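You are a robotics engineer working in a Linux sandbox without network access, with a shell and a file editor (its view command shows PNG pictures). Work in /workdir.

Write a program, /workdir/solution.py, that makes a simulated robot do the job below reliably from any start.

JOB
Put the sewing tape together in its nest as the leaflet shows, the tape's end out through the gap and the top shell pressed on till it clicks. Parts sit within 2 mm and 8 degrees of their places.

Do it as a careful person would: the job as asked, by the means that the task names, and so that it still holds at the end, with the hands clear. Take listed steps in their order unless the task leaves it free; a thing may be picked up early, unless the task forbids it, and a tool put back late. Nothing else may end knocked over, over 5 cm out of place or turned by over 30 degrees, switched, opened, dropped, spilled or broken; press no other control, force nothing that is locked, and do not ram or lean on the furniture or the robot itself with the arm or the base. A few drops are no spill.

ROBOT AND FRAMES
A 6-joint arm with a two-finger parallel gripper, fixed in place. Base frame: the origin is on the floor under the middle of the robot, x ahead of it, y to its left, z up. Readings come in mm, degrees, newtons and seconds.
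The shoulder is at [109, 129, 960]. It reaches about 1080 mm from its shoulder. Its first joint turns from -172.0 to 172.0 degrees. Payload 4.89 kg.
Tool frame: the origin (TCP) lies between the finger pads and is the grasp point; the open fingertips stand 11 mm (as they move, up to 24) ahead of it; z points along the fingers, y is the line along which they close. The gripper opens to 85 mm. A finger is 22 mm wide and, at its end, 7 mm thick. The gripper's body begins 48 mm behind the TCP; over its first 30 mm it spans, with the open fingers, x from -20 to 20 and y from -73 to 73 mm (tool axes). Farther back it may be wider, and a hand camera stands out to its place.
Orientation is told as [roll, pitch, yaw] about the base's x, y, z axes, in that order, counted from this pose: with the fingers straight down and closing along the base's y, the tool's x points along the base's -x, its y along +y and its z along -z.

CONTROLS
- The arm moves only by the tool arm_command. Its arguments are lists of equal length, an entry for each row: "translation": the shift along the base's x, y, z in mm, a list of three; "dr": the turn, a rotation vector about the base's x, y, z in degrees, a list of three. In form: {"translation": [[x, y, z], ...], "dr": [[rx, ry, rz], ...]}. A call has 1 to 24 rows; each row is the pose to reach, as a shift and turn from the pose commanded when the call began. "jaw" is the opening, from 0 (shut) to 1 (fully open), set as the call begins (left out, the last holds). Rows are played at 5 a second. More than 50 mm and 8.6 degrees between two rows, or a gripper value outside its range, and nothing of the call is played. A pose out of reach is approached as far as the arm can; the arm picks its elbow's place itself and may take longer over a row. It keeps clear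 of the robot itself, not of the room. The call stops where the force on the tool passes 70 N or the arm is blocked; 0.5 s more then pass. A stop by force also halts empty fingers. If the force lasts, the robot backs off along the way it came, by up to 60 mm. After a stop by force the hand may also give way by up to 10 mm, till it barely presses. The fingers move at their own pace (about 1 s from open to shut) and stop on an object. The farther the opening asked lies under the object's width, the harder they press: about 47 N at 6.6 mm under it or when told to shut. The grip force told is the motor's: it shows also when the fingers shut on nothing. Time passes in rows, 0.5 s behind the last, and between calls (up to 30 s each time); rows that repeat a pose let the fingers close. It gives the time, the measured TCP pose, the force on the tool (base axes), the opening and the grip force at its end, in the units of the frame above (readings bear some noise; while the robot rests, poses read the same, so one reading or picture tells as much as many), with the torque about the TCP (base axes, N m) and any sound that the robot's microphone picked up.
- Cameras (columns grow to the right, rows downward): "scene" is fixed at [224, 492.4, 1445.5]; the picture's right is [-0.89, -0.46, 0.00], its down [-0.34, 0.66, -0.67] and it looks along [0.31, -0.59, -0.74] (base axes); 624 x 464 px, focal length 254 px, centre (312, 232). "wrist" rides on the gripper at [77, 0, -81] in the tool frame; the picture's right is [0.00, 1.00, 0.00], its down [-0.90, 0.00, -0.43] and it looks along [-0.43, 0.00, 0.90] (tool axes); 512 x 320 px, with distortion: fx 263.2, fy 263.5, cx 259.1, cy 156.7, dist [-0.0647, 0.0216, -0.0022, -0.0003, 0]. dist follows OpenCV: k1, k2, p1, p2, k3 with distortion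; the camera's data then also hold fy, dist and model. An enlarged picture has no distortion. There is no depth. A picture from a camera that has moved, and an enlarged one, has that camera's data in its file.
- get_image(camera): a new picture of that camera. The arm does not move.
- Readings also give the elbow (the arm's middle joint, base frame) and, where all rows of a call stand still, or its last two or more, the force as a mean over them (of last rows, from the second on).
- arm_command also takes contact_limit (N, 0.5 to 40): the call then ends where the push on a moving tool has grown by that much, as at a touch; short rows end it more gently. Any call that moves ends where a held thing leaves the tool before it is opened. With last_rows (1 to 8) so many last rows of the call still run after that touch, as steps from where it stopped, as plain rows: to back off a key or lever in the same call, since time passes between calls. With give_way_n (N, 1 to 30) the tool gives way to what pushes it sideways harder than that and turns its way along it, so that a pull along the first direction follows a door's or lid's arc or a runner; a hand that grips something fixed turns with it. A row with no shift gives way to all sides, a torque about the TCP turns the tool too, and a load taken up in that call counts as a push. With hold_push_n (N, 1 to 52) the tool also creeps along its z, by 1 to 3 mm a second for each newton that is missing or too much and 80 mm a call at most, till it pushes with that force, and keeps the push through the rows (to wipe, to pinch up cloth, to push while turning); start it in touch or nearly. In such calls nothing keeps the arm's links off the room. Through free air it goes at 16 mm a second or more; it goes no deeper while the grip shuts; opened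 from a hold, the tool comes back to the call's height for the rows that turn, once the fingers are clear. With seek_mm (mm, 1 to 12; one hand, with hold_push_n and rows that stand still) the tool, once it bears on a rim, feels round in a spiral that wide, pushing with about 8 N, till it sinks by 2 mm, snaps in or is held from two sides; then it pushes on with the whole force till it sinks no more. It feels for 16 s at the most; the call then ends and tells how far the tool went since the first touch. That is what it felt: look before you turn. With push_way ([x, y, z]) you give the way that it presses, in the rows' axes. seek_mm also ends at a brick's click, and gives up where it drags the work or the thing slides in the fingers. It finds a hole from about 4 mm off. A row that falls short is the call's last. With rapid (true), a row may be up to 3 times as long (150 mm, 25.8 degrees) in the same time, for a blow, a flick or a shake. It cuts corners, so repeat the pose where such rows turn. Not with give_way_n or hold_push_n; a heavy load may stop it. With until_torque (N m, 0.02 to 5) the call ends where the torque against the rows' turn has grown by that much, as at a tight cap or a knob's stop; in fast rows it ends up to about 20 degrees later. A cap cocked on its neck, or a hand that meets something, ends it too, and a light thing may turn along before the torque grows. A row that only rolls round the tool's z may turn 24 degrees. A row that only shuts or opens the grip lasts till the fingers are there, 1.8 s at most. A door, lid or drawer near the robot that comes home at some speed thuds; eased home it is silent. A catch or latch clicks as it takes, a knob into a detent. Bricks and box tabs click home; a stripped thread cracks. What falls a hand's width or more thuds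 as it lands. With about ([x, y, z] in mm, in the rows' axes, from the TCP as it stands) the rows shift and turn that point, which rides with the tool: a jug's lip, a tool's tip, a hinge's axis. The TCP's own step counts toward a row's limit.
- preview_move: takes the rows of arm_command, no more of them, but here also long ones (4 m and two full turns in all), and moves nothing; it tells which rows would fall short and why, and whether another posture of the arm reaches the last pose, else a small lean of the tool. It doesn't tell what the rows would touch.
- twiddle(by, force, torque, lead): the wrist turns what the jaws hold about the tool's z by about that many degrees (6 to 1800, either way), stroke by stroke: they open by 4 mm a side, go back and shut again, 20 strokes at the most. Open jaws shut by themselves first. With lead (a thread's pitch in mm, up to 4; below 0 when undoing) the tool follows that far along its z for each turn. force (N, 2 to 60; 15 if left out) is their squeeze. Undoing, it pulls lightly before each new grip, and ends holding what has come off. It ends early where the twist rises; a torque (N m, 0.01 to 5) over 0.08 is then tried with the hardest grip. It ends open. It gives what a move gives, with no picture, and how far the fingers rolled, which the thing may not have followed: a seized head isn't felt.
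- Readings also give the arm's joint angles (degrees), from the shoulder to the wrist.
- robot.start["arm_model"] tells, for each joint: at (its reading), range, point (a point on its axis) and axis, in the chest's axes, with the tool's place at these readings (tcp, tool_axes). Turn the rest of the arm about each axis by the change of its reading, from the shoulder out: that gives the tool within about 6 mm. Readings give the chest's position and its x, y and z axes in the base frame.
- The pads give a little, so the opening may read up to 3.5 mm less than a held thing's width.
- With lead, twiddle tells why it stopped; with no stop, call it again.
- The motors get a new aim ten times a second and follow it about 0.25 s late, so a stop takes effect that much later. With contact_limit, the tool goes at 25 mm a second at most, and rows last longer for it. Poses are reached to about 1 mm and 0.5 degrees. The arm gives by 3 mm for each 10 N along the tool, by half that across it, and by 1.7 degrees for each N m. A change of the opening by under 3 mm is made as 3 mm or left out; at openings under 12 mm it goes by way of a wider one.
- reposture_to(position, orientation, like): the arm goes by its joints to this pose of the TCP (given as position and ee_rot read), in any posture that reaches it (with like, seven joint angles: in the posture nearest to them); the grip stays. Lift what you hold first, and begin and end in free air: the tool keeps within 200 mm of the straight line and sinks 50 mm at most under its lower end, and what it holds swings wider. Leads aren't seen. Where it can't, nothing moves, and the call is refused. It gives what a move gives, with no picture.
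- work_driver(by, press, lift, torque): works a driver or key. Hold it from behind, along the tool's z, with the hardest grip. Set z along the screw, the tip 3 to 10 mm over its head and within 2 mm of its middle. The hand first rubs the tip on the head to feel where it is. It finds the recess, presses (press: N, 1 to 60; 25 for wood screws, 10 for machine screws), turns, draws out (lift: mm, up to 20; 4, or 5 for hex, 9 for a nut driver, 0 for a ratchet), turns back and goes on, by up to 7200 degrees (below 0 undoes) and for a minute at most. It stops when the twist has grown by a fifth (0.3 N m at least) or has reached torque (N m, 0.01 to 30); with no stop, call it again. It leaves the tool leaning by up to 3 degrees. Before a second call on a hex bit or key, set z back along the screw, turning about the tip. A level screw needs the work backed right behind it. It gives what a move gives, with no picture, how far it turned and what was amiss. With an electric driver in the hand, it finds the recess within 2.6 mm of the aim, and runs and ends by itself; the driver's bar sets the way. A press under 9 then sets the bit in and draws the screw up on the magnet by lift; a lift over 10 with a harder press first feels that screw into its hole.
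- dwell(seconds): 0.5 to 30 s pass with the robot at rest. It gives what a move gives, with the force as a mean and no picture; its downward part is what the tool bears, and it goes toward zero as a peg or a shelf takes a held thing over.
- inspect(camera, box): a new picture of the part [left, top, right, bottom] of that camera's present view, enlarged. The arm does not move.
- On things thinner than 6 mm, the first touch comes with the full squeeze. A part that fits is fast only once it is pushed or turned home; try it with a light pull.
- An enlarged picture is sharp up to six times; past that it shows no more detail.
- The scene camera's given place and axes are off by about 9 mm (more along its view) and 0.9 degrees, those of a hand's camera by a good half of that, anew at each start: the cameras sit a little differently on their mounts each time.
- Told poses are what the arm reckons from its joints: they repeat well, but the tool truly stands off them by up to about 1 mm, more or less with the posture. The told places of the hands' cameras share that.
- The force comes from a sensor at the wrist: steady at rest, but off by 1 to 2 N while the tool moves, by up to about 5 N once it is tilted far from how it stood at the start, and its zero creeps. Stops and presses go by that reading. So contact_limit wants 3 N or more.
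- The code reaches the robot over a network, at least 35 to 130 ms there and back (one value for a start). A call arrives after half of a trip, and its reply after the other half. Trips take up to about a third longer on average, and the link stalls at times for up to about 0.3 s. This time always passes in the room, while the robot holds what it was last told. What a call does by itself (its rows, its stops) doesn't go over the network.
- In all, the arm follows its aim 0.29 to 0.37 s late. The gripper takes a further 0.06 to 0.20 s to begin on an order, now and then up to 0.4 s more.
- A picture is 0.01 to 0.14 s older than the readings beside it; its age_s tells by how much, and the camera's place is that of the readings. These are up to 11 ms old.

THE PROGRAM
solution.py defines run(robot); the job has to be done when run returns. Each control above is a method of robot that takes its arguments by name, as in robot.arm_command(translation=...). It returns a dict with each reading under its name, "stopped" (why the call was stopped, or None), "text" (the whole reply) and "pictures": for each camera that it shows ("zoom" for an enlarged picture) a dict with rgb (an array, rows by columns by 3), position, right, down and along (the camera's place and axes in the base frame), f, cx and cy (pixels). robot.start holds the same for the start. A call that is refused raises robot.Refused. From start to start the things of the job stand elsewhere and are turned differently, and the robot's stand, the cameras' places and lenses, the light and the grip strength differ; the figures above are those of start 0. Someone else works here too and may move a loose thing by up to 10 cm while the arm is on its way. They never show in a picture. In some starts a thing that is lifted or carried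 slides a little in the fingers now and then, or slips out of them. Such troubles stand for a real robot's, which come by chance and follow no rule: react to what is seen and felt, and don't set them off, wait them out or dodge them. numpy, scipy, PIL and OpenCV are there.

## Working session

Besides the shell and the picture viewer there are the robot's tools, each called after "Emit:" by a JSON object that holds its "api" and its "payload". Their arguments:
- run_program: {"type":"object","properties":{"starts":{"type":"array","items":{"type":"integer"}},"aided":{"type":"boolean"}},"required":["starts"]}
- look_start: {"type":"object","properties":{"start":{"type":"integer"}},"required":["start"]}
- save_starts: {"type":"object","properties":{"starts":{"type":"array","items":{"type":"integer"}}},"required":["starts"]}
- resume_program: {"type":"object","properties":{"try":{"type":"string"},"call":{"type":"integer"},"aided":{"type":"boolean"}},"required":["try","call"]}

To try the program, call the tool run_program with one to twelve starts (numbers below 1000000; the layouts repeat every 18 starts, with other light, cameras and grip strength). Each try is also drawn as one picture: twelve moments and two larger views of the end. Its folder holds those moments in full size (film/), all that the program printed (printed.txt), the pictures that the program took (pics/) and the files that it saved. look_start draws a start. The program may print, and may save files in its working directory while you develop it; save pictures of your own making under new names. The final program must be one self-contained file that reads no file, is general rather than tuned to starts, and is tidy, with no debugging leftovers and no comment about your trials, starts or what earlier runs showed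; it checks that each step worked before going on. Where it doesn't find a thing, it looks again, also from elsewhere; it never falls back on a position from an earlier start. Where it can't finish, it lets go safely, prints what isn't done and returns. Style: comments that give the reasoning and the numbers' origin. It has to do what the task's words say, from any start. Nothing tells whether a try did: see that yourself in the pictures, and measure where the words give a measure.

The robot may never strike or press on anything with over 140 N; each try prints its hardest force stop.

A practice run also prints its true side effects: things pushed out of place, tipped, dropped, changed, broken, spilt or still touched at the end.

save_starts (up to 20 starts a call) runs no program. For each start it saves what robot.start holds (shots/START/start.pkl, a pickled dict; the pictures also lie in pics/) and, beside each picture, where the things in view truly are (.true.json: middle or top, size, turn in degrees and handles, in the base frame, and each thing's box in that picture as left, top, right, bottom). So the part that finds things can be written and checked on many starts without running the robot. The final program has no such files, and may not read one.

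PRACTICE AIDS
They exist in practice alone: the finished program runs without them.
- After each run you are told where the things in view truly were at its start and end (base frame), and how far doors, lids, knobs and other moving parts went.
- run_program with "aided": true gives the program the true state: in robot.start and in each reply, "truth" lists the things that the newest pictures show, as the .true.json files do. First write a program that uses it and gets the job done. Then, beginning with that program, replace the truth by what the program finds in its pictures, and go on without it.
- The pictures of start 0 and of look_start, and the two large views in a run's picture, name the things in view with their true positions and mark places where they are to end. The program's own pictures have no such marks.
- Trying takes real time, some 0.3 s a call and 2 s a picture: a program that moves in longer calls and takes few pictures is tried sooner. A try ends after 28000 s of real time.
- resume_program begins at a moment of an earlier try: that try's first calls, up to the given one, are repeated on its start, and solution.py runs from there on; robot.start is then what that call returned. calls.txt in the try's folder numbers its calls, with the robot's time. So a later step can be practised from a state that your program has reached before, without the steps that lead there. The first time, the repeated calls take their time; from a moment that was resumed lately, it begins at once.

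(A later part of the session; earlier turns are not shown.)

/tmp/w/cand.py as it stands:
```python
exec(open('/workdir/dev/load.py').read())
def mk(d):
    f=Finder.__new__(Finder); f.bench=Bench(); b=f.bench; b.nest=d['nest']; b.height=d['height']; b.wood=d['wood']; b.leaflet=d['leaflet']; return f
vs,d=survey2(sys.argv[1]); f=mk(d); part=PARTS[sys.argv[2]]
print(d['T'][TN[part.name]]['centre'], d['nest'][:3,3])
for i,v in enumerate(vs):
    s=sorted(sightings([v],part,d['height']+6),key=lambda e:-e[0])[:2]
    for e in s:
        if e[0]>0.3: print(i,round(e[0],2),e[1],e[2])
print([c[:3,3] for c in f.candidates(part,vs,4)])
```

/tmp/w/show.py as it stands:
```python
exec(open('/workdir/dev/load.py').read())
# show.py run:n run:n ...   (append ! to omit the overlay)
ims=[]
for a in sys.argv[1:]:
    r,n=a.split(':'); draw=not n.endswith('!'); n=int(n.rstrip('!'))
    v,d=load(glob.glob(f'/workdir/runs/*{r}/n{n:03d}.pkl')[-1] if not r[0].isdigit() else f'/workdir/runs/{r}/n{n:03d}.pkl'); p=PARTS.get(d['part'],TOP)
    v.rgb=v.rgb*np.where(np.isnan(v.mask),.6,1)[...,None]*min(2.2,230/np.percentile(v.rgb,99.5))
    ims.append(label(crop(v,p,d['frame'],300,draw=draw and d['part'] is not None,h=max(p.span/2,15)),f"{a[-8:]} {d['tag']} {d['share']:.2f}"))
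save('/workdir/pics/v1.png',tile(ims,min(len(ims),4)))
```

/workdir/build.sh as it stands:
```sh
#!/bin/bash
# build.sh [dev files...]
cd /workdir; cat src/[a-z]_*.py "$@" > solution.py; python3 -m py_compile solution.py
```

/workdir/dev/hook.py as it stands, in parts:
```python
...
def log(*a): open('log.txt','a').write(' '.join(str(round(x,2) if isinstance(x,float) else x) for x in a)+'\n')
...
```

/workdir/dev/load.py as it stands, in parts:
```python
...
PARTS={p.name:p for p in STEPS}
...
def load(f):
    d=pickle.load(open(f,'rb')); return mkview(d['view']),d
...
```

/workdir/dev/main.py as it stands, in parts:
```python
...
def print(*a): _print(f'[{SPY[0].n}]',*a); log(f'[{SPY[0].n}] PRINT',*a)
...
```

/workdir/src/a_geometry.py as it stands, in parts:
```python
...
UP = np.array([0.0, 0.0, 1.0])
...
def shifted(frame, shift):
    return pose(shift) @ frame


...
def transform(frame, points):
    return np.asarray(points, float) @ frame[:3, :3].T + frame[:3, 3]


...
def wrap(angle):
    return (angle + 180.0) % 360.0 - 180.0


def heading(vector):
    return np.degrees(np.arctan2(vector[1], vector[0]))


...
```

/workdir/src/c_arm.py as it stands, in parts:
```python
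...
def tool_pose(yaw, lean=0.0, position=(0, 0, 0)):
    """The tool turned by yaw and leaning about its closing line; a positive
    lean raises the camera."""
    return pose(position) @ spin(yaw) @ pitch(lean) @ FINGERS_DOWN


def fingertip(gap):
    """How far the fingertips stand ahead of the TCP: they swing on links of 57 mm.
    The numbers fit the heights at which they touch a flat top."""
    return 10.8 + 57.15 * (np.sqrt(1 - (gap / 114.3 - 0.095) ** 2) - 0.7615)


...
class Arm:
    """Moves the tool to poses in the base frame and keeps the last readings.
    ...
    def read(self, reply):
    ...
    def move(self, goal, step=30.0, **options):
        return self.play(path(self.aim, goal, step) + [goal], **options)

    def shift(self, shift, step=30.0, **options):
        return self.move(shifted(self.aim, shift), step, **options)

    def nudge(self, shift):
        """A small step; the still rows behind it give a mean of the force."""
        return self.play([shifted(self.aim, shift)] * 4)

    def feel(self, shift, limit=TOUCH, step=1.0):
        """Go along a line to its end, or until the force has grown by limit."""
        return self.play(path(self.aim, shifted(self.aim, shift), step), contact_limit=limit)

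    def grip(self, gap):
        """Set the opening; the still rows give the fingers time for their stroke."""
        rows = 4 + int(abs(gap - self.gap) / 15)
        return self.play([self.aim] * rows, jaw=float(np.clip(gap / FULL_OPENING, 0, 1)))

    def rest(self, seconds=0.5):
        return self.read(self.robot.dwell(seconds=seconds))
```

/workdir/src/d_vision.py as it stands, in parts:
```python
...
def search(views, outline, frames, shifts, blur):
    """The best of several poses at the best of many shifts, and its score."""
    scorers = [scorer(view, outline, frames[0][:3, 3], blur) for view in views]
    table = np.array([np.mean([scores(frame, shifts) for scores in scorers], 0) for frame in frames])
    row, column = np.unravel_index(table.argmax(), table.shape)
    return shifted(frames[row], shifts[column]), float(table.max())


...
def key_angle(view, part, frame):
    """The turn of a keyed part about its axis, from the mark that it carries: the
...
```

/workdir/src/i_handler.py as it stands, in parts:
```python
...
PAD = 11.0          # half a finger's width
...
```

```bash
cd /workdir; python3 dev/sum.py 039 | cut -c1-330; awk '/> move_aside rewind/{f=1} f{print; n++} n>62{exit}' runs/039_start3/log.txt | cut -c1-190 | grep -v looks_seated
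```

```text
039_start0 SURVEY cf0.78 dz0.29 
  104  shell: hold0.81 st0.97 in proud-0.0 cf1.00 dz0.05 
  133 g drum: hold1.00 st0.90 st0.90 in proud0.15 cf0.97 dz0.44 
  161 spool: hold0.92 st0.92 st0.76 in proud0.25 cf0.67 dz0.0 
  188 e ring: hold1.00 st0.89 st0.71 in proud0.2 cf0.60 dz0.08 
  216 spring: hold0.86 st0.90 st0.74 in proud0.1 cf0.78 dz0.22 
  241 button: hold0.86 st0.89 in proud0.3 cf0.88 dz0.39 
  269  shell: hold0.68 st0.89 st0.64 in proud0.23 click proud-1.07 [301 The sewing tape is put together and its top shell has clicke]
039_start11 SURVEY cf0.82 dz0.34 
  98  shell: hold0.89 st0.94 in proud0.25 cf0.75 dz0.0 
  128 g drum: hold1.00 st0.89 st0.88 in proud0.19 cf0.96 dz0.69 
  158 spool: hold0.82 st0.94 st0.92 in proud0.3 cf0.69 dz-0.0 
  185 e ring: hold0.92 st0.89 st0.63 in cf0.80 dz0.0 
  205 e ring: hold0.97 st0.93 st0.64 in proud0.14 cf0.56 dz0.21 
  233 spring: hold0.66 st0.90 st0.90 in proud0.35 cf0.72 dz0.0 
  258 button: hold0.80 [261 the rewind button has slid in the fingers] <261 set_aside> cf0.70 dz0.27 
  277 button: hold0.81 st0.90 in proud0.15 cf0.74 dz0.26 
  305  shell: hold0.78 st0.94 st0.78 in proud0.29 click proud-1.01 [333 The sewing tape is put together and its top shell has clicke]
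039_start2 SURVEY cf0.81 dz0.27 
  99  shell: hold0.83 st0.99 in proud0.3 cf0.96 dz0.05 
  128 g drum: hold1.00 st0.88 st0.89 in proud0.14 cf0.94 dz0.4 
  156 spool: hold0.85 st0.93 st0.82 in proud0.06 cf0.68 dz0.0 
  183 e ring: hold0.85 st0.89 st0.53 in proud0.39 cf0.82 dz0.18 
  211 spring: hold0.68 st0.85 st0.65 in proud0.1 cf0.85 dz0.06 
  236 button: hold0.69 st0.89 in proud0.2 cf0.00 [260 the top shell is no longer where it was] SURVEY cf0.92 dz0.42 
  296  shell: hold1.00 st0.92 st0.79 in proud0.24 click proud-1.06 [325 The sewing tape is put together and its top shell has clicke]
039_start3 SURVEY SURVEY SURVEY SURVEY SURVEY cf0.76 dz0.29 
  470  shell: hold0.93 st0.94 in proud0.01 cf0.97 dz0.03 
  498 g drum: hold0.73 st0.96 st0.96 in proud0.15 cf0.90 dz0.24 
  526 spool: hold0.90 st1.00 st0.89 in proud0.08 cf0.62 dz0.0 
  553 e ring: hold0.93 st0.93 st0.74 in proud0.21 cf0.62 dz-0.04 
  581 spring: hold0.78 st0.94 st0.60 in proud0.1 SURVEY SURVEY SURVEY cf0.39 dz-0.0 [818 the fingers did not close on the rewind button] SURVEY cf0.79 dz-0.07 <857 set_aside> cf0.85 dz0.23 <877 set_aside> cf0.90 dz-0.01 <896 set_aside> cf0.84 dz0.21 <915 set_aside> cf0.86 dz-0.09 <934 set_aside> cf0.88 dz0.31 <953 set_aside> cf0
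039_start4 SURVEY cf0.81 dz0.24 
  98  shell: hold0.83 st0.99 in proud0.23 cf0.99 dz0.49 
  126 g drum: [127 the spring drum slipped out of the fingers] SURVEY cf0.93 dz0.17 
  164 g drum: hold1.00 st0.88 st0.89 in proud0.1 cf0.98 dz0.35 
  193 spool: hold0.90 st0.92 st0.72 in proud0.1 cf0.83 dz0.0 
  220 e ring: hold0.87 st0.94 st0.70 in proud0.21 cf0.75 dz0.0 
  248 spring: hold0.87 st0.89 st0.89 in proud-0.15 cf0.76 dz0.37 
  273 button: hold0.75 st0.89 in proud0.15 cf0.76 dz0.44 
  301  shell: hold0.83 st0.90 st0.68 in proud-0.03 click proud-1.19 [333 The sewing tape is put together and its top shell has clicke]
039_start6 SURVEY cf0.81 dz0.34 
  97  shell: hold0.44 st0.99 in proud0.43 cf0.97 dz0.04 
  125 g drum: hold1.00 st0.97 st0.97 in proud-0.06 cf0.92 dz0.32 
  154 spool: hold0.75 st0.94 st0.90 in proud0.26 cf0.85 dz-0.0 
  181 e ring: hold0.56 st0.86 st0.63 in proud0.43 cf0.69 dz0.07 
  209 spring: hold0.67 st0.93 st0.53 in proud-0.0 cf0.68 dz0.22 
  234 button: hold0.88 st0.90 in proud0.1 cf0.89 dz0.31 
  262  shell: hold0.73 st0.86 st0.79 in proud0.13 click proud-0.87 [293 The sewing tape is put together and its top shell has clicke]
[848] > move_aside rewind button
[848] > pick rewind button
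      849 t=1075.0 rows=4 {'jaw': 0.306} -> [792.1, 351.6, 814.5] [0.1, 0.1, 176.4] F=[-0.7, -0.6, -0.6] gap=25.8 g=0.0  
      850 t=1077.1 rows=5  -> [772.4, 357.7, 784.9] [0.1, 0.1, 165.3] F=[-0.2, -0.6, 0.0] gap=25.8 g=0.1  
[850] > confirm rewind button
[852] #273 confirm rewind button [765.84 359.09 738.42] yaw -179.9 slant 177.5 match 0.83 ('| true', [766.0, 359.0, 735.0], [730.0, 739.0], 53.0, 180)
[852] #274 confirm rewind button [766.45 358.99 739.31] yaw -179.9 slant 177.8 match 0.79 ('| true', [766.0, 359.0, 735.0], [730.0, 739.0], 53.0, 180)
      853 t=1080.0 rows=2  -> [772.1, 357.7, 766.9] [0.1, 0.1, 164.8] F=[-0.1, -0.8, 0.7] gap=25.8 g=0.2  
[853] > reach_down rewind button
      854 t=1083.0 rows=11 {'contact_limit': 3.5} -> [772.3, 357.4, 753.4] [0.1, 0.1, 164.8] F=[-0.2, -0.1, 0.3] gap=25.8 g=0.0 stopped in row 11: the force on the tool changed b 
      855 t=1084.6 rows=4  -> [772.2, 357.3, 757.7] [0.1, 0.1, 164.8] F=[0.0, -0.7, 0.0] gap=25.8 g=0.1  
[855] < reach_down -0.07
      856 t=1086.5 rows=4 {'jaw': 0.188} -> [772.2, 357.3, 757.6] [0.1, 0.1, 164.8] F=[0.1, -0.5, 0.1] gap=20.1 g=16.7  
      857 t=1088.5 rows=6 {'contact_limit': 15} -> [772.5, 357.6, 772.7] [0.1, 0.1, 164.8] F=[-0.4, -0.7, 0.1] gap=20.1 g=17.0  
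[857] > set_aside
      858 t=1094.8 rows=24  -> [674.0, 386.4, 803.3] [0.3, 34.6, 52.9] F=[-0.5, 0.2, -1.1] gap=20.1 g=16.5  
      859 t=1098.5 rows=15  -> [674.5, 386.4, 773.8] [0.1, 59.9, -29.6] F=[2.5, -1.5, -0.9] gap=20.1 g=16.3  
      860 t=1102.5 rows=17 {'contact_limit': 3.5} -> [674.5, 386.2, 754.6] [0.1, 59.9, -29.6] F=[2.4, -1.0, -0.6] gap=20.1 g=16.7 stopped in row 16: the force on the tool changed b 
      861 t=1104.2 rows=4 {'jaw': 0.307} -> [674.5, 386.2, 754.6] [0.2, 59.9, -29.6] F=[2.3, -1.1, -0.9] gap=25.8 g=0.1  
      862 t=1106.2 rows=6  -> [674.5, 386.1, 775.6] [0.2, 59.9, -29.6] F=[2.5, -0.6, -1.6] gap=25.8 g=0.1  
   state 862
[862] > find rewind button
      863 t=1109.2 rows=11  -> [712.6, 370.4, 797.0] [0.0, 11.3, -29.7] F=[-0.3, -0.6, -0.1] gap=25.8 g=0.1  
[865] #275 rec1 rewind button [652.03 398.96 734.89] yaw 0.0 slant 0.2 match 0.49 ('| true', [652.0, 399.0, 735.0], [730.0, 739.0], -136.0, 180)
[865] #276 rec1 rewind button [660.37 393.5  738.53] yaw -2.6 slant 0.0 match 0.02 ('| true', [652.0, 399.0, 735.0], [730.0, 739.0], -136.0, 180)
[865] #277 rec73 rewind button [652.39 399.07 739.34] yaw 179.7 slant 171.1 match 0.92 ('| true', [652.0, 399.0, 735.0], [730.0, 739.0], -136.0, 180)
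      866 t=1113.5 rows=6  -> [630.7, 416.9, 814.0] [0.1, -0.1, -29.7] F=[-0.2, -1.1, 0.1] gap=25.8 g=0.0  
[868] #278 rec1 rewind button [652.24 398.95 736.69] yaw -0.0 slant 0.8 match 0.30 ('| true', [652.0, 399.0, 735.0], [730.0, 739.0], -136.0, 180)
[868] #279 rec1 rewind button [652.3  399.11 737.99] yaw 179.8 slant 177.0 match 0.82 ('| true', [652.0, 399.0, 735.0], [730.0, 739.0], -136.0, 180)
[868] > move_aside rewind button
[868] > pick rewind button
      869 t=1116.5 rows=4 {'jaw': 0.306} -> [630.8, 416.8, 813.9] [0.1, -0.1, -29.7] F=[-0.3, -1.0, 0.0] gap=25.8 g=0.0  
      870 t=1118.6 rows=5  -> [648.0, 402.9, 784.6] [0.0, -0.1, -44.8] F=[-0.3, -0.6, 0.0] gap=25.8 g=0.1  
[870] > confirm rewind button
[872] #280 confirm rewind button [652.22 398.99 738.46] yaw 179.8 slant 176.5 match 0.81 ('| true', [652.0, 399.0, 735.0], [730.0, 739.0], -136.0, 180)
[872] #281 confirm rewind button [652.06 398.99 738.61] yaw 179.8 slant 177.1 match 0.85 ('| true', [652.0, 399.0, 735.0], [730.0, 739.0], -136.0, 180)
      873 t=1121.6 rows=2  -> [647.1, 403.8, 767.5] [0.0, -0.1, -44.8] F=[-0.2, -0.6, 0.3] gap=25.8 g=0.0  
[873] > reach_down rewind button
      874 t=1124.7 rows=11 {'contact_limit': 3.5} -> [647.1, 403.9, 753.7] [0.0, -0.1, -44.8] F=[-0.1, -0.9, 0.7] gap=25.8 g=0.0 stopped in row 11: the force on the tool changed b 
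      875 t=1126.3 rows=4  -> [648.0, 403.1, 757.5] [0.1, -0.1, -44.8] F=[-0.3, -1.3, -0.2] gap=25.8 g=0.0  
[875] < reach_down 0.23
      876 t=1128.0 rows=4 {'jaw': 0.188} -> [647.8, 403.3, 757.6] [0.1, -0.1, -44.8] F=[-0.3, -1.2, 0.1] gap=19.4 g=20.8  
      877 t=1130.0 rows=6 {'contact_limit': 15} -> [647.8, 403.6, 772.7] [0.1, -0.1, -44.8] F=[0.0, -0.6, -0.3] gap=19.4 g=20.4  
[877] > set_aside
      878 t=1133.5 rows=13  -> [674.7, 386.5, 772.9] [-0.2, 59.9, -30.1] F=[2.1, -1.3, -0.9] gap=19.4 g=20.5  
      879 t=1137.3 rows=17 {'contact_limit': 3.5} -> [674.6, 386.7, 754.7] [-0.2, 59.9, -30.2] F=[2.2, -0.8, -0.8] gap=19.4 g=20.3 stopped in row 16: the force on the tool changed b 
      880 t=1139.1 rows=4 {'jaw': 0.299} -> [674.6, 386.7, 754.7] [-0.2, 59.8, -30.1] F=[2.6, -1.4, -1.1] gap=25.1 g=0.1  
      881 t=1141.0 rows=6  -> [674.5, 386.7, 775.9] [-0.1, 59.9, -30.1] F=[2.5, -1.0, -0.8] gap=25.1 g=0.1  
   state 881
[881] > find rewind button
      882 t=1144.0 rows=11  -> [712.0, 371.0, 798.5] [0.0, 11.3, -30.1] F=[0.0, -0.9, 0.0] gap=25.1 g=0.1  
[884] #282 rec1 rewind button [650.17 399.   736.62] yaw 0.0 slant 0.2 match 0.54 ('| true', [650.0, 399.0, 735.0], [730.0, 739.0], -127.0, 180)
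[884] #283 rec1 rewind button [660.85 394.61 739.64] yaw -146.2 slant 0.0 match 0.03 ('| true', [650.0, 399.0, 735.0], [730.0, 739.0], -127.0, 180)
[884] #284 rec73 rewind button [650.37 398.98 739.87] yaw 180.0 slant 176.7 match 0.93 ('| true', [650.0, 399.0, 735.0], [730.0, 739.0], -127.0, 180)
      885 t=1148.2 rows=6  -> [628.8, 416.7, 814.5] [-0.3, 0.0, -30.2] F=[0.0, -0.5, -0.4] gap=25.1 g=0.1  
[887] #285 rec1 rewind button [650.17 398.97 736.72] yaw -0.0 slant 2.6 match 0.32 ('| true', [650.0, 399.0, 735.0], [730.0, 739.0], -127.0, 180)
[887] #286 rec1 rewind button [650.23 399.06 738.31] yaw 180.0 slant 177.0 match 0.81 ('| true', [650.0, 399.0, 735.0], [730.0, 739.0], -127.0, 180)
[887] > move_aside rewind button
[887] > pick rewind button
```

```bash
cd /workdir && cat > dev/t_flip.py <<'E'
def run(robot):
    arm=Arm(robot); np.set_printoptions(precision=1,suppress=True)
    def look():
        r=robot.get_image(camera='wrist')
        t=next((t for t in r['truth'] if t['name']=='rewind button'),None)
        return t
    def go(goal,h=70):
        arm.move(shifted(arm.aim,UP*max(0,730+h+24-arm.aim[2,3]))); arm.move(shifted(goal,UP*(arm.aim[2,3]-goal[2,3])),25); return arm.move(goal,10)
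    tip=fingertip(20)
    def at(c,yaw,lean,inset=4.5):
        t=tool_pose(yaw,lean); return shifted(t,np.array(c,float)-transform(t,(inset-PAD,0,tip-inset)))
    arm.grip(27)
    arm.move(tool_pose(0,0,(700,345,860))); t=look(); print(t['centre'],t['tilt'])
    go(shifted(at(t['centre'][:2]+[738.2],0,0),UP*10)); arm.feel(-UP*10); arm.grip(16); print(arm.gap,arm.squeeze)
    spot=np.array([560,60,738.2])
    go(shifted(at(spot,0,0),UP*10)); arm.feel(-UP*12); arm.grip(27); arm.shift(UP*40)
    for l1,l2,mode in ((-6,58,0),(-10,58,0),(-14,58,0),(-20,58,1),(-10,58,2)):
        t=look(); print('before',t['centre'],t['tilt'])
        if t['tilt']<170: break
        go(shifted(at(t['centre'][:2]+[738.2],0,l1),UP*10),30); arm.feel(-UP*10); arm.grip(16 if mode!=2 else 19.3); g=(arm.gap,arm.squeeze)
        go(shifted(at(spot,0,l2),UP*10),25); t=look(); print(l1,l2,g,'held',t and t['tilt'])
        arm.feel(-UP*14); t=look(); print('touch',arm.tool[:3,3],arm.force,t and t['tilt'])
        if mode:
            for k in range(8):
                arm.nudge((-1.2*(k>1),0,-1.5*(k<2)-0.25*k)); t=look(); print('  ',arm.tool[:3,3],arm.force,arm.gap,arm.squeeze,t and t['tilt'])
        arm.grip(26); arm.rest(1); t=look(); print('released',t and (t['centre'],t['tilt']))
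        arm.shift(UP*30); arm.move(tool_pose(0,0,spot+(20,0,90)))
        if t['tilt']<170 and t['tilt']>10:
            print('side rest'); 
            break
E
./build.sh dev/t_flip.py
```

```text
(no output)
```

Emit:
{"api": "run_program", "payload": {"starts": [3], "aided": true}}

```text
start 3: the program ran to its end; ended at 191 s after 131 calls; force stops 0; side effects: none; picture: runs/040_start3/film.png
truly, at the start (base frame, mm): lower tape shell middle [469.0, 361.0, 740.0], turned -141.0 degrees; spring drum middle [650.0, 370.0, 734.0], turned 165.0 degrees; tape spool middle [507.0, 188.0, 737.0], turned 16.0 degrees; brake ring middle [836.0, 273.0, 751.0], turned -14.0 degrees; rewind button middle [675.0, 345.0, 735.0], turned 53.0 degrees; top tape shell middle [649.0, 148.0, 738.0], turned 135.0 degrees
truly, at the end (base frame, mm): lower tape shell middle [469.0, 361.0, 740.0], turned -141.0 degrees; spring drum middle [650.0, 370.0, 734.0], turned 165.0 degrees; tape spool middle [507.0, 188.0, 737.0], turned 16.0 degrees; brake ring middle [836.0, 273.0, 751.0], turned -14.0 degrees; rewind button middle [543.0, 60.0, 735.0], turned 55.0 degrees; top tape shell middle [649.0, 148.0, 738.0], turned 135.0 degrees; small parts board middle [805.0, 251.0, 741.0], turned -14.0 degrees
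[675.0, 345.0, 735.0] 180
18.6 16.2
before [559.0, 60.0, 735.0] 180
-6 58 (18.6, 16.3) held 116
touch [573.1  59.5 755.5] [ 2.1  0.2 -1. ] 116
released ([549.0, 60.0, 735.0], 180)
before [549.0, 60.0, 735.0] 180
-10 58 (18.6, 20.9) held 112
touch [573.1  60.2 755.6] [ 1.8  0.2 -0.6] 112
released ([548.0, 59.0, 735.0], 180)
before [548.0, 59.0, 735.0] 180
-14 58 (18.6, 17.1) held 109
touch [573.3  60.  755.5] [ 2.1 -0.2 -0.5] 109
released ([548.0, 60.0, 735.0], 180)
before [548.0, 60.0, 735.0] 180
-20 58 (19.4, 16.0) held 102
touch [573.2  59.9 755.7] [ 1.9 -0.5 -0.8] 102
   [573.3  59.9 755.7] [ 1.3 -0.3  2.3] 19.4 16.2 102
   [573.4  59.9 755.6] [ 1.1 -0.1  8.3] 19.4 16.5 102
   [572.3  59.6 754.9] [2.1 0.4 8.9] 18.6 16.5 107
   [571.1  59.9 753.6] [0.9 0.4 8. ] 18.6 16.3 115
   [570.8  59.8 753.2] [ 2.8  0.6 10. ] 18.6 17.0 117
   [570.2  59.7 752.7] [ 5.3 -0.4 10.3] 18.6 20.7 118
   [569.8  59.7 752.3] [ 5.  -0.9 12.9] 18.6 20.7 117
   [569.2  59.7 751.6] [ 7.5  0.  16. ] 18.6 20.5 117
released ([543.0, 60.0, 735.0], 180)
before [543.0, 60.0, 735.0] 180
-10 58 (19.4, 0.1) held 180
touch [573.2  60.2 752. ] [ 1.7  0.  -1.2] 180
   [573.3  60.2 752. ] [1.5 0.1 1.5] 19.4 0.0 180
   [573.4  60.1 751.9] [ 1.3 -0.1  7.8] 19.4 0.1 180
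   [573.4  60.2 751.9] [ 2.6 -1.3 10.6] 19.4 0.2 180
   [573.3  60.2 751.9] [ 5.8 -0.5 10.4] 19.4 0.1 180
   [573.3  60.1 751.9] [ 9.   0.5 13.4] 19.4 0.5 180
   [573.3  60.2 751.9] [10.7 -0.8 19.2] 19.4 0.1 180
   [573.2  60.2 751.9] [13.4 -0.1 22. ] 19.4 0.2 180
   [573.2  60.1 751.9] [16.2  1.3 27.9] 19.8 0.8 180
released ([543.0, 60.0, 735.0], 180)
```

```bash
cd /workdir && python3 - <<'E'
s=open('dev/t_flip.py').read()
a=s.index("    for l1,l2,mode in")
s=s[:a]+'''    for l1,l2,F,n in ((0,58,8,3),(0,50,8,14)):
        t=look(); print('before',t['centre'],t['tilt'])
        if t['tilt']<170: break
        go(shifted(at(t['centre'][:2]+[738.2],0,l1),UP*10),30); arm.feel(-UP*10); arm.grip(16); g=(arm.gap,arm.squeeze)
        go(shifted(at(spot,0,l2),UP*10),25); t=look(); print(l1,l2,g,'held',t and t['tilt']); f0=arm.force
        arm.feel(-UP*14); t=look(); print('touch',arm.tool[:3,3],arm.force,t and t['tilt'])
        for k in range(n):
            arm.nudge((1.3*(k>0),0,np.clip((arm.force[2]-f0[2]-F)/4,-2,2))); t=look(); print('  ',arm.tool[:3,3],arm.force-f0,arm.gap,arm.squeeze,t and t['tilt'])
        arm.grip(26); arm.rest(1); t=look(); print('released',t and (t['centre'],t['tilt']))
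        arm.shift(UP*30); arm.move(tool_pose(0,0,spot+(20,0,90)))
'''
open('dev/t_flip.py','w').write(s)
E
./build.sh dev/t_flip.py
```

```text
(no output)
```

Emit:
{"api": "run_program", "payload": {"starts": [3], "aided": true}}

```text
start 3: the program ran to its end; ended at 112 s after 82 calls; force stops 0; side effects: none; picture: runs/041_start3/film.png
truly, at the start (base frame, mm): lower tape shell middle [469.0, 361.0, 740.0], turned -141.0 degrees; spring drum middle [650.0, 370.0, 734.0], turned 165.0 degrees; tape spool middle [507.0, 188.0, 737.0], turned 16.0 degrees; brake ring middle [836.0, 273.0, 751.0], turned -14.0 degrees; rewind button middle [675.0, 345.0, 735.0], turned 53.0 degrees; top tape shell middle [649.0, 148.0, 738.0], turned 135.0 degrees
truly, at the end (base frame, mm): lower tape shell middle [469.0, 361.0, 740.0], turned -141.0 degrees; spring drum middle [650.0, 370.0, 734.0], turned 165.0 degrees; tape spool middle [507.0, 188.0, 737.0], turned 16.0 degrees; brake ring middle [836.0, 273.0, 751.0], turned -14.0 degrees; rewind button middle [564.0, 61.0, 735.0], turned 55.0 degrees; top tape shell middle [649.0, 148.0, 738.0], turned 135.0 degrees; small parts board middle [805.0, 251.0, 741.0], turned -14.0 degrees
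[675.0, 345.0, 735.0] 180
18.6 16.2
before [559.0, 60.0, 735.0] 180
0 58 (18.6, 16.2) held 122
touch [573.   60.  755.2] [ 2.3  0.2 -1. ] 122
   [573.1  60.  755.2] [-0.5  0.1  6.4] 18.6 16.4 122
   [574.   60.1 754.9] [-2.5 -0.3  5.4] 18.6 16.4 119
   [574.4  60.2 754.7] [-3.2 -0.5  8.8] 18.6 16.1 117
released ([550.0, 60.0, 735.0], 180)
before [550.0, 60.0, 735.0] 180
0 50 (18.6, 20.0) held 130
touch [571.5  59.9 757.2] [ 1.7  0.1 -0.3] 130
   [571.6  59.9 757.1] [-0.3  0.6  5.6] 18.6 20.5 130
   [571.9  59.8 757. ] [-2.   1.8  9. ] 18.6 19.9 130
   [572.2  60.  756.9] [-3.2  0.   5.9] 18.6 20.6 129
   [574.2  59.9 757. ] [-3.7  0.1  8.9] 18.6 19.8 126
   [575.7  59.7 756.8] [-2.5  0.8  5.5] 18.6 20.2 126
   [576.6  59.9 756.6] [-3.2 -0.6  7.8] 18.6 19.9 123
   [578.2  59.9 755.9] [-3.5  1.   7.9] 18.6 20.6 117
   [578.7  60.  755.9] [-3.9 -0.4  6.8] 18.6 20.6 117
   [580.   59.8 756. ] [-3.8  1.   7. ] 18.6 19.7 117
   [581.4  60.  755.9] [-4.6 -1.1 10.1] 18.6 20.2 117
   [583.1  60.  755.8] [-3.9 -0.2  6.5] 18.6 19.9 117
   [584.4  59.9 756.2] [-3.   0.6  6.7] 18.6 20.2 117
   [585.   59.7 756. ] [-5.1  0.9  9.6] 18.6 20.4 117
   [586.9  60.1 756. ] [-3.  -0.6  6.1] 18.6 20.6 117
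released ([564.0, 61.0, 735.0], 180)
```

```bash
cd /workdir && sed -i 's/for l1,l2,F,n in ((0,58,8,3),(0,50,8,14)):/for l1,l2,F,n in ((-20,60,10,9),(-30,60,10,9),(-40,60,10,9)):/' dev/t_flip.py && ./build.sh dev/t_flip.py
```

```text
(no output)
```

Emit:
{"api": "run_program", "payload": {"starts": [3], "aided": true}}

```text
start 3: the program ran to its end; ended at 73 s after 50 calls; force stops 0; side effects: none; picture: runs/042_start3/film.png
truly, at the start (base frame, mm): lower tape shell middle [469.0, 361.0, 740.0], turned -141.0 degrees; spring drum middle [650.0, 370.0, 734.0], turned 165.0 degrees; tape spool middle [507.0, 188.0, 737.0], turned 16.0 degrees; brake ring middle [836.0, 273.0, 751.0], turned -14.0 degrees; rewind button middle [675.0, 345.0, 735.0], turned 53.0 degrees; top tape shell middle [649.0, 148.0, 738.0], turned 135.0 degrees
truly, at the end (base frame, mm): lower tape shell middle [469.0, 361.0, 740.0], turned -141.0 degrees; spring drum middle [650.0, 370.0, 734.0], turned 165.0 degrees; tape spool middle [507.0, 188.0, 737.0], turned 16.0 degrees; brake ring middle [836.0, 273.0, 751.0], turned -14.0 degrees; rewind button middle [573.0, 57.0, 735.0], turned 125.0 degrees; top tape shell middle [649.0, 148.0, 738.0], turned 135.0 degrees; small parts board middle [805.0, 251.0, 741.0], turned -14.0 degrees
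[675.0, 345.0, 735.0] 180
18.6 16.1
before [560.0, 60.0, 735.0] 180
-20 60 (18.6, 16.1) held 100
touch [573.9  60.3 755. ] [ 2.1 -0.1 -0.6] 100
   [574.   60.3 755. ] [0.9 0.4 7.2] 18.6 16.5 100
   [574.2  60.2 754.9] [-1.1  1.5 10. ] 18.6 16.5 100
   [575.5  60.  754.7] [-2.   0.5  8. ] 18.6 16.1 93
   [576.6  60.  754.3] [-2.9 -0.5  8.7] 18.6 20.8 92
   [578.1  60.1 754.3] [-2.8  0.7  8.4] 18.6 21.0 86
   [579.4  60.  754.2] [-2.3  0.8  7.7] 18.6 20.8 80
   [581.3  60.1 753.4] [-1.3 -0.6  7.8] 18.6 20.4 71
   [583.1  59.9 752.6] [ 0.1 -0.3  8.1] 18.6 20.2 61
   [584.8  60.1 751.2] [ 0.  -0.7  5.7] 18.6 20.5 52
released ([573.0, 57.0, 735.0], 0)
before [573.0, 57.0, 735.0] 0
```

```bash
cd /workdir && grep -n "> survey\|> find\|rewind button \[" runs/039_start3/log.txt | awk '/find rewind/{f=1} f' | sed -n 1,44p | cut -d: -f2- | cut -c1-150 | sed 's/rewind button //; s/(.| true.,/T/' | awk '!/rec1/ || /match 0.[4-9]/'; python3 /tmp/w/cand.py runs/039_start3/sv.pkl 'rewind button' | tail -22
```

```text
[82] > find rewind button
[85] #17 rec1 [674.75 344.53 734.27] yaw 0.0 slant 0.1 match 0.43 T [675.0, 345.0, 735.0], [730.0, 739.0], 53.0, 180)
[85] #18 rec1 [674.73 344.54 736.18] yaw 0.0 slant 0.1 match 0.44 T [675.0, 345.0, 735.0], [730.0, 739.0], 53.0, 180)
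[85] #19 rec73 [674.73 344.73 739.38] yaw 179.9 slant 174.9 match 0.91 T [675.0, 345.0, 735.0], [730.0, 739.0], 53.0, 180)
[88] #20 rec1 [674.69 344.61 737.65] yaw 0.0 slant 0.7 match 0.42 T [675.0, 345.0, 735.0], [730.0, 739.0], 53.0, 180)
[88] #21 rec1 [674.72 344.73 739.18] yaw 179.9 slant 175.2 match 0.50 T [675.0, 345.0, 735.0], [730.0, 739.0], 53.0, 180)
[91] #24 rec73 [719.98 223.92 771.57] yaw 164.8 slant 107.7 match 0.39 T [675.0, 345.0, 735.0], [730.0, 739.0], 53.0, 180)
[97] #29 rec73 [757.37  -5.49 756.79] yaw -25.9 slant 104.7 match 0.34 T [675.0, 345.0, 735.0], [730.0, 739.0], 53.0, 180)
[100] #32 rec73 [698.77 230.24 741.65] yaw 12.7 slant 23.5 match 0.48 T [675.0, 345.0, 735.0], [730.0, 739.0], 53.0, 180)
[103] > survey
[149] #35 rec1 [674.9  344.66 734.93] yaw 0.0 slant 0.2 match 0.44 T [675.0, 345.0, 735.0], [730.0, 739.0], 53.0, 180)
[149] #36 rec1 [674.87 344.69 736.22] yaw 0.0 slant 0.2 match 0.49 T [675.0, 345.0, 735.0], [730.0, 739.0], 53.0, 180)
[149] #37 rec73 [674.82 344.91 739.19] yaw -179.9 slant 171.4 match 0.99 T [675.0, 345.0, 735.0], [730.0, 739.0], 53.0, 180)
[152] #39 rec1 [674.81 344.93 739.55] yaw -179.8 slant 169.6 match 0.46 T [675.0, 345.0, 735.0], [730.0, 739.0], 53.0, 180)
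[155] #42 rec73 [773.34 321.49 757.98] yaw 49.3 slant 113.3 match 0.24 T [675.0, 345.0, 735.0], [730.0, 739.0], 53.0, 180)
[158] #45 rec73 [835.14 284.16 751.21] yaw -92.7 slant 109.7 match 0.40 T [675.0, 345.0, 735.0], [730.0, 739.0], 53.0, 180)
[164] #48 rec1 [617.38 309.53 745.51] yaw 0.0 slant 0.1 match 0.51 T [675.0, 345.0, 735.0], [730.0, 739.0], 53.0, 180)
[164] #50 rec73 [611.8  313.56 733.41] yaw 149.2 slant 109.1 match 0.48 T [675.0, 345.0, 735.0], [730.0, 739.0], 53.0, 180)
[170] #55 rec73 [840.8  282.58 750.79] yaw -127.8 slant 110.3 match 0.38 T [675.0, 345.0, 735.0], [730.0, 739.0], 53.0, 180)
11 0.46 [864.25  19.25 735.53] [ 0.05 -0.44 -0.9 ]
12 0.59 [1083.    271.75  735.53] [ 0.25  0.17 -0.95]
12 0.56 [1081.75  261.75  735.53] [ 0.25  0.14 -0.96]
13 0.62 [1081.75  271.75  735.53] [ 0.25  0.17 -0.95]
13 0.52 [1081.75  261.75  735.53] [ 0.25  0.14 -0.96]
14 0.51 [999.25   9.25 735.53] [ 0.04 -0.46 -0.89]
14 0.49 [1011.75   15.5   735.53] [ 0.07 -0.45 -0.89]
15 0.63 [1139.25  325.5   735.53] [ 0.39  0.22 -0.9 ]
15 0.54 [1175.5   505.5   735.53] [ 0.39  0.55 -0.73]
16 0.65 [1108.    205.5   735.53] [ 0.32 -0.1  -0.94]
16 0.65 [1116.75  199.25  735.53] [ 0.34 -0.11 -0.93]
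17 0.47 [1198.    155.5   735.53] [ 0.5  -0.2  -0.84]
17 0.45 [1196.75  133.    735.53] [ 0.49 -0.26 -0.83]
18 0.73 [679.25 344.25 735.53] [-0.36  0.51 -0.78]
18 0.62 [638.   250.5  735.53] [-0.6  -0.02 -0.8 ]
19 0.61 [613.   226.75 735.53] [-0.2  -0.16 -0.97]
19 0.56 [668.   329.25 735.53] [ 0.    0.22 -0.98]
20 0.65 [739.25 216.75 735.53] [ 0.72 -0.26 -0.64]
20 0.63 [738.   218.   735.53] [ 0.72 -0.26 -0.65]
21 0.61 [706.75 226.75 735.53] [ 0.22 -0.15 -0.97]
21 0.6 [613.   226.75 735.53] [-0.23 -0.15 -0.96]
[array([674.25, 344.25, 735.53]), array([649.25, 364.25, 735.53]), array([649.25, 148.  , 735.53]), array([739.25, 216.75, 735.53])]
```

```bash
cd /workdir && python3 /tmp/w/show.py 039_start3:19 039_start3:21 039_start3:39 039_start3:279 039_start3:19! 039_start3:21! 039_start3:39! 039_start3:279!
```

```text
(no output)
```

View /workdir/pics/v1.png

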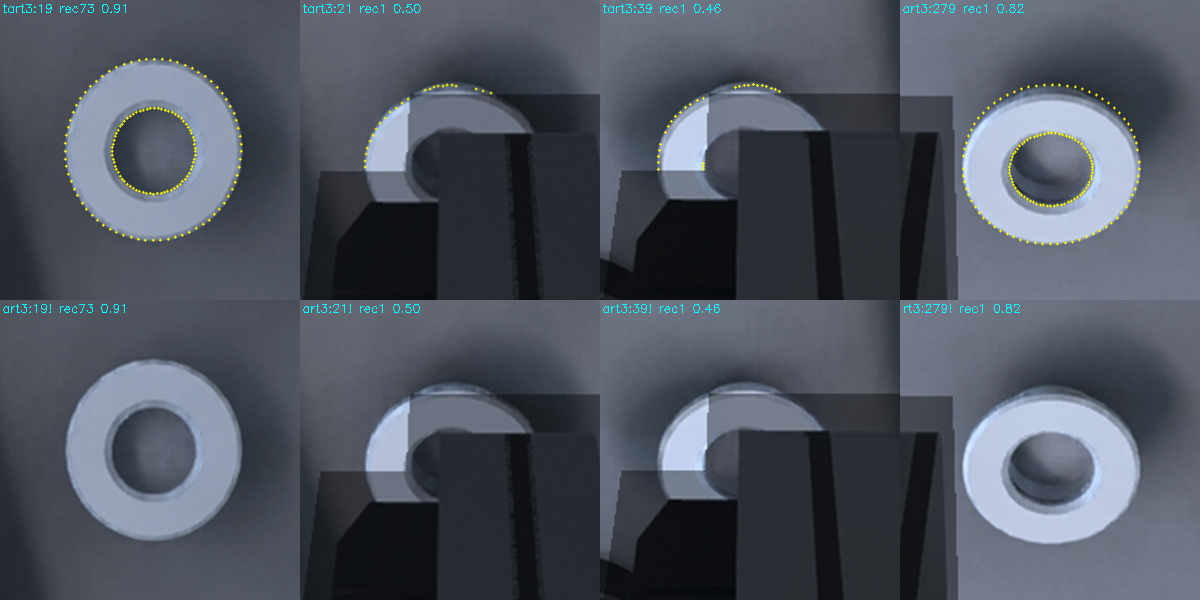

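```bash
cd /workdir && awk '/> pick top shell/{f=1} f' runs/039_start4/log.txt | cut -c1-180 | sed 's/(.| true.,/T/' | grep -v "feel_height\|looks_seated" | head -48; grep "spool \[" runs/039_start4/log.txt | cut -c1-160 | sed 's/(.| true.,/T/' | sed -n 3,10p
```

```text
[292] > pick top shell
      293 t=498.9 rows=8 {'jaw': 0.706} -> [688.9, 264.5, 823.4] [0.0, 11.7, -120.0] F=[-0.3, -0.8, 0.7] gap=60.8 g=0.1  
      294 t=501.2 rows=6  -> [725.0, 315.3, 785.1] [0.0, 0.0, -137.4] F=[-0.3, -0.6, 1.6] gap=60.8 g=0.0  
[294] > confirm top shell
[296] #78 confirm top shell [724.85 315.51 728.91] yaw -157.4 slant 0.0 match 0.62 T [726.0, 315.0, 738.0], [730.0, 746.0], -68.0, 0)
[296] #79 confirm top shell [725.04 315.66 729.55] yaw -157.4 slant 0.6 match 0.76 T [726.0, 315.0, 738.0], [730.0, 746.0], -68.0, 0)
      297 t=504.0 rows=2  -> [725.4, 315.6, 767.9] [0.0, 0.0, -137.4] F=[-0.7, -0.4, 0.6] gap=60.8 g=0.0  
[297] > reach_down top shell
      298 t=507.7 rows=15 {'contact_limit': 3.5} -> [725.2, 315.5, 748.3] [0.0, 0.0, -137.4] F=[0.1, -1.1, 0.7] gap=60.8 g=0.1 stopped in row 15: the force on the tool changed b 
      299 t=509.3 rows=4  -> [725.1, 315.5, 753.8] [0.0, 0.0, -137.4] F=[-0.2, -0.7, 0.0] gap=60.8 g=0.1  
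[299] < reach_down 0.44
      300 t=511.1 rows=4 {'jaw': 0.588} -> [725.1, 315.5, 753.9] [0.0, 0.0, -137.4] F=[-0.2, -0.6, 0.5] gap=54.0 g=18.9  
      301 t=513.1 rows=6 {'contact_limit': 15} -> [724.7, 315.6, 768.9] [0.0, 0.0, -137.4] F=[-0.4, -0.6, 0.4] gap=54.0 g=18.1  
[301] > insert top shell
      302 t=517.5 rows=18  -> [876.1, 176.2, 801.4] [0.2, -0.1, -69.7] F=[-0.9, -1.3, 1.4] gap=53.5 g=17.8  
[302] > see_hold
[304] #80 see_hold top shell [875.64 177.26 777.26] yaw -89.7 slant 0.4 match 0.83 T [876.0, 176.0, 786.0], [778.0, 794.0], 4.0, 1)
[304] > see_stack
[306] #81 see_stack lower shell [859.44 220.58 741.18] yaw -89.7 slant 0.0 match 0.90 T [860.0, 223.0, 752.0], [742.0, 763.0], 0.0, 0)
[306] #82 see_stack rewind button [859.33 220.3  759.2 ] yaw -89.7 slant 2.3 match 0.68 T [860.0, 219.0, 765.0], [760.0, 769.0], -171.0, 0)
      307 t=521.8 rows=5  -> [859.7, 219.3, 795.2] [0.2, -0.1, -69.7] F=[0.1, -0.9, 0.2] gap=53.5 g=17.9  
[307] > sink
      308 t=527.4 rows=23 {'contact_limit': 3.5} -> [860.1, 219.8, 774.1] [0.2, -0.1, -69.7] F=[-0.3, 0.2, 1.4] gap=53.5 g=18.4 stopped in row 23: the force on the tool changed b 
[308] < sink True
      309 t=529.2 rows=4 {'jaw': 0.676} -> [860.1, 219.8, 774.1] [0.2, -0.1, -69.7] F=[-0.3, -0.5, 0.8] gap=58.0 g=0.0  
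      310 t=531.4 rows=7  -> [859.9, 219.8, 801.4] [0.2, -0.1, -69.7] F=[-0.1, -0.7, 0.6] gap=58.0 g=0.0  
   state 310
[310] > find top shell
      311 t=533.2 rows=5  -> [875.0, 161.2, 810.1] [-0.3, 11.7, -69.7] F=[0.0, -1.1, 0.4] gap=58.0 g=0.1  
[313] #83 rec1 top shell [859.3  220.13 747.2 ] yaw 0.0 slant 0.5 match 0.88 T [860.0, 219.0, 758.0], [750.0, 766.0], 4.0, 0)
[313] #84 rec1 top shell [859.29 220.1  747.94] yaw -89.7 slant 0.2 match 0.73 T [860.0, 219.0, 758.0], [750.0, 766.0], 4.0, 0)
[313] > feel_seated top shell
      314 t=535.7 rows=2  -> [875.0, 161.5, 819.2] [-0.2, 11.6, -69.7] F=[0.1, -0.2, 0.2] gap=58.0 g=0.0  
      315 t=538.3 rows=6 {'jaw': 0.318} -> [875.0, 161.5, 819.2] [-0.2, 11.6, -69.7] F=[0.0, -0.1, 0.0] gap=27.1 g=0.1  
      316 t=540.1 rows=5  -> [859.7, 220.6, 809.5] [-0.1, 0.0, -69.6] F=[-0.8, -0.8, 0.8] gap=27.1 g=0.1  
      317 t=543.5 rows=22 {'contact_limit': 3.5} -> [859.6, 220.7, 789.0] [-0.1, 0.1, -69.6] F=[-0.1, -1.2, 2.0] gap=27.1 g=0.3 stopped in row 14: the force on the tool changed b 
[317] < feel_seated -0.03
[317] > close
[317] > press
      318 t=545.1 rows=4  -> [859.7, 220.8, 788.9] [-0.1, 0.0, -69.6] F=[-0.6, -1.2, 4.7] gap=27.1 g=0.6  
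      319 t=546.7 rows=4  -> [860.0, 220.9, 788.7] [0.0, 0.1, -69.6] F=[-1.2, -0.8, 8.4] gap=27.1 g=0.2  
      320 t=548.3 rows=4  -> [860.0, 221.2, 788.6] [0.1, 0.0, -69.6] F=[-0.3, -1.3, 11.9] gap=27.1 g=0.2  
      321 t=549.9 rows=4  -> [860.2, 221.3, 788.6] [0.1, 0.0, -69.6] F=[-1.0, -2.0, 15.2] gap=27.1 g=0.9  
      322 t=551.5 rows=4  -> [860.3, 221.1, 788.5] [0.2, 0.0, -69.6] F=[-1.7, -1.0, 18.6] gap=27.6 g=0.9  
      323 t=553.1 rows=4  -> [860.5, 221.2, 788.4] [0.2, 0.0, -69.6] F=[-2.2, -0.5, 22.2] gap=27.6 g=2.8  
      324 t=554.7 rows=4  -> [860.6, 221.1, 788.3] [0.2, 0.0, -69.6] F=[-2.7, -0.2, 24.3] gap=27.6 g=2.6  
      325 t=556.3 rows=4  -> [860.7, 221.2, 788.2] [0.3, 0.0, -69.6] F=[-3.7, -0.2, 27.7] gap=28.1 g=4.3  
      326 t=558.7 rows=4  -> [860.6, 221.3, 787.0] [0.2, -0.1, -69.7] F=[-3.0, -0.4, 27.2] gap=26.4 g=0.0  snap
[184] #43 rec1 spool [613.82 267.88 730.05] yaw 0.0 slant 0.3 match 1.00 T [622.0, 271.0, 737.0], [730.0, 744.0], 116.0, 0)
[184] #44 rec1 spool [613.81 267.91 730.02] yaw 27.2 slant 0.2 match 0.97 T [622.0, 271.0, 737.0], [730.0, 744.0], 116.0, 0)
[188] #45 confirm spool [613.74 267.84 729.58] yaw 27.2 slant 0.0 match 0.79 T [622.0, 271.0, 737.0], [730.0, 744.0], 116.0, 0)
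[188] #46 confirm spool [613.67 267.69 729.73] yaw 27.2 slant 0.6 match 0.98 T [622.0, 271.0, 737.0], [730.0, 744.0], 116.0, 0)
[196] #47 see_hold spool [882.89 180.03 772.96] yaw -89.5 slant 0.5 match 0.90 T [883.0, 171.0, 780.0], [773.0, 787.0], -3.0, 0)
[205] #50 rec1 spool [859.47 220.25 745.42] yaw 0.0 slant 0.4 match 0.87 T [860.0, 211.0, 751.0], [744.0, 758.0], -4.0, 0)
[205] #51 rec1 spool [859.46 220.25 745.43] yaw -90.0 slant 0.4 match 0.89 T [860.0, 211.0, 751.0], [744.0, 758.0], -4.0, 0)
[225] #58 see_stack spool [860.09 220.73 743.32] yaw -89.7 slant 2.1 match 0.70 T [860.0, 211.0, 751.0], [744.0, 758.0], -4.0, 0)
```

```bash
cd /workdir && cat > /tmp/w/key.py <<'E'
exec(open('/workdir/dev/load.py').read())
import re
for r in sys.argv[1:]:
  for d in sorted(glob.glob(f'/workdir/runs/{r}*')):
    out=[]
    for l in open(d+'/log.txt'):
        m=re.search(r'#(\d+) see_hold (lower shell|spool|top shell)',l)
        if not m: continue
        v,n=load(f'{d}/n{int(m.group(1)):03d}.pkl'); p=PARTS[n['part']]; F=n['frame']; K=key_angle(v,p,F); t=n['truth']['yaw']-89.7
        out.append('%s plan %.1f seen %s'%(p.name[:3],wrap(heading(F[:3,0])-t),'None' if K is None else '%.1f'%wrap(heading(K[:3,0])-t)))
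    print(d[-12:],' | '.join(out))
E
python3 /tmp/w/key.py 037 039
```

```text
s/037_start1 low plan -0.2 seen -0.3 | spo plan -0.2 seen 0.8 | top plan 0.9 seen -0.8
/037_start11 low plan -0.0 seen -0.2 | spo plan -0.6 seen -3.7 | top plan -1.1 seen -1.8
/037_start14 low plan 0.3 seen 0.9 | spo plan 0.1 seen -2.4 | top plan 0.4 seen -0.0
s/037_start6 low plan -0.2 seen 0.3 | spo plan 0.1 seen -2.8 | top plan -0.1 seen -2.2 | top plan -0.1 seen -0.3
s/039_start0 low plan 0.2 seen 0.1 | spo plan -0.1 seen -0.5 | top plan 2.1 seen 0.3
/039_start11 low plan -0.0 seen 0.1 | spo plan 0.1 seen 2.5 | top plan 0.1 seen -0.4
s/039_start2 low plan -0.7 seen -1.6 | spo plan -0.9 seen -3.9 | top plan -0.6 seen -1.5
s/039_start3 low plan -0.7 seen 0.2 | spo plan -0.3 seen -0.8
s/039_start4 low plan -0.0 seen -0.1 | spo plan 3.2 seen -2.4 | top plan -4.0 seen -0.7
s/039_start6 low plan -0.7 seen 150.7 | spo plan 0.7 seen -3.1 | top plan 0.6 seen -1.1
```

```bash
cd /workdir && cat > /tmp/w/key2.py <<'E'
import re,glob,sys
rows=[]
for r in sys.argv[1:]:
  for d in sorted(glob.glob(f'/workdir/runs/{r}*')):
    yaw=None; last={}
    for l in open(d+'/log.txt'):
        m=re.match(r'\s+\d+ t=.*-> \[.*?\] \[.*?, .*?, (.*?)\]',l)
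        if m: yaw=float(m.group(1))
        m=re.search(r'#\d+ (confirm|see_hold) (lower shell|spool|top shell) \[.*?\] yaw (\S+) .*\], (\S+), \S+\)',l)
        if m:
            rel=yaw-float(m.group(4)); est=yaw-float(m.group(3))
            if m.group(1)=='confirm': last[m.group(2)]=(rel,est)
            else: rows.append((m.group(2),round(est)%180,round((rel-last[m.group(2)][0]+180)%360-180,1)))
for p in('lower shell','spool','top shell'): print(p,sorted(r[1:] for r in rows if r[0]==p))
E
python3 /tmp/w/key2.py 037 039
```

```text
lower shell [(0, -0.7), (0, -0.6), (0, -0.1), (0, -0.1), (0, -0.1), (0, -0.1), (0, 0.0), (0, 0.4), (0, 0.6), (175, -0.3)]
spool [(5, -24.4), (15, -10.2), (30, -0.3), (30, -0.3), (30, 4.9), (30, 62.4), (140, 0.7), (150, 0.2), (150, 0.5), (175, 9.8)]
top shell [(20, -4.3), (55, -0.2), (55, 0.1), (125, -129.9), (125, -0.7), (125, -0.3), (135, 0.2), (150, 20.0), (175, 0.2), (175, 2.9)]
```

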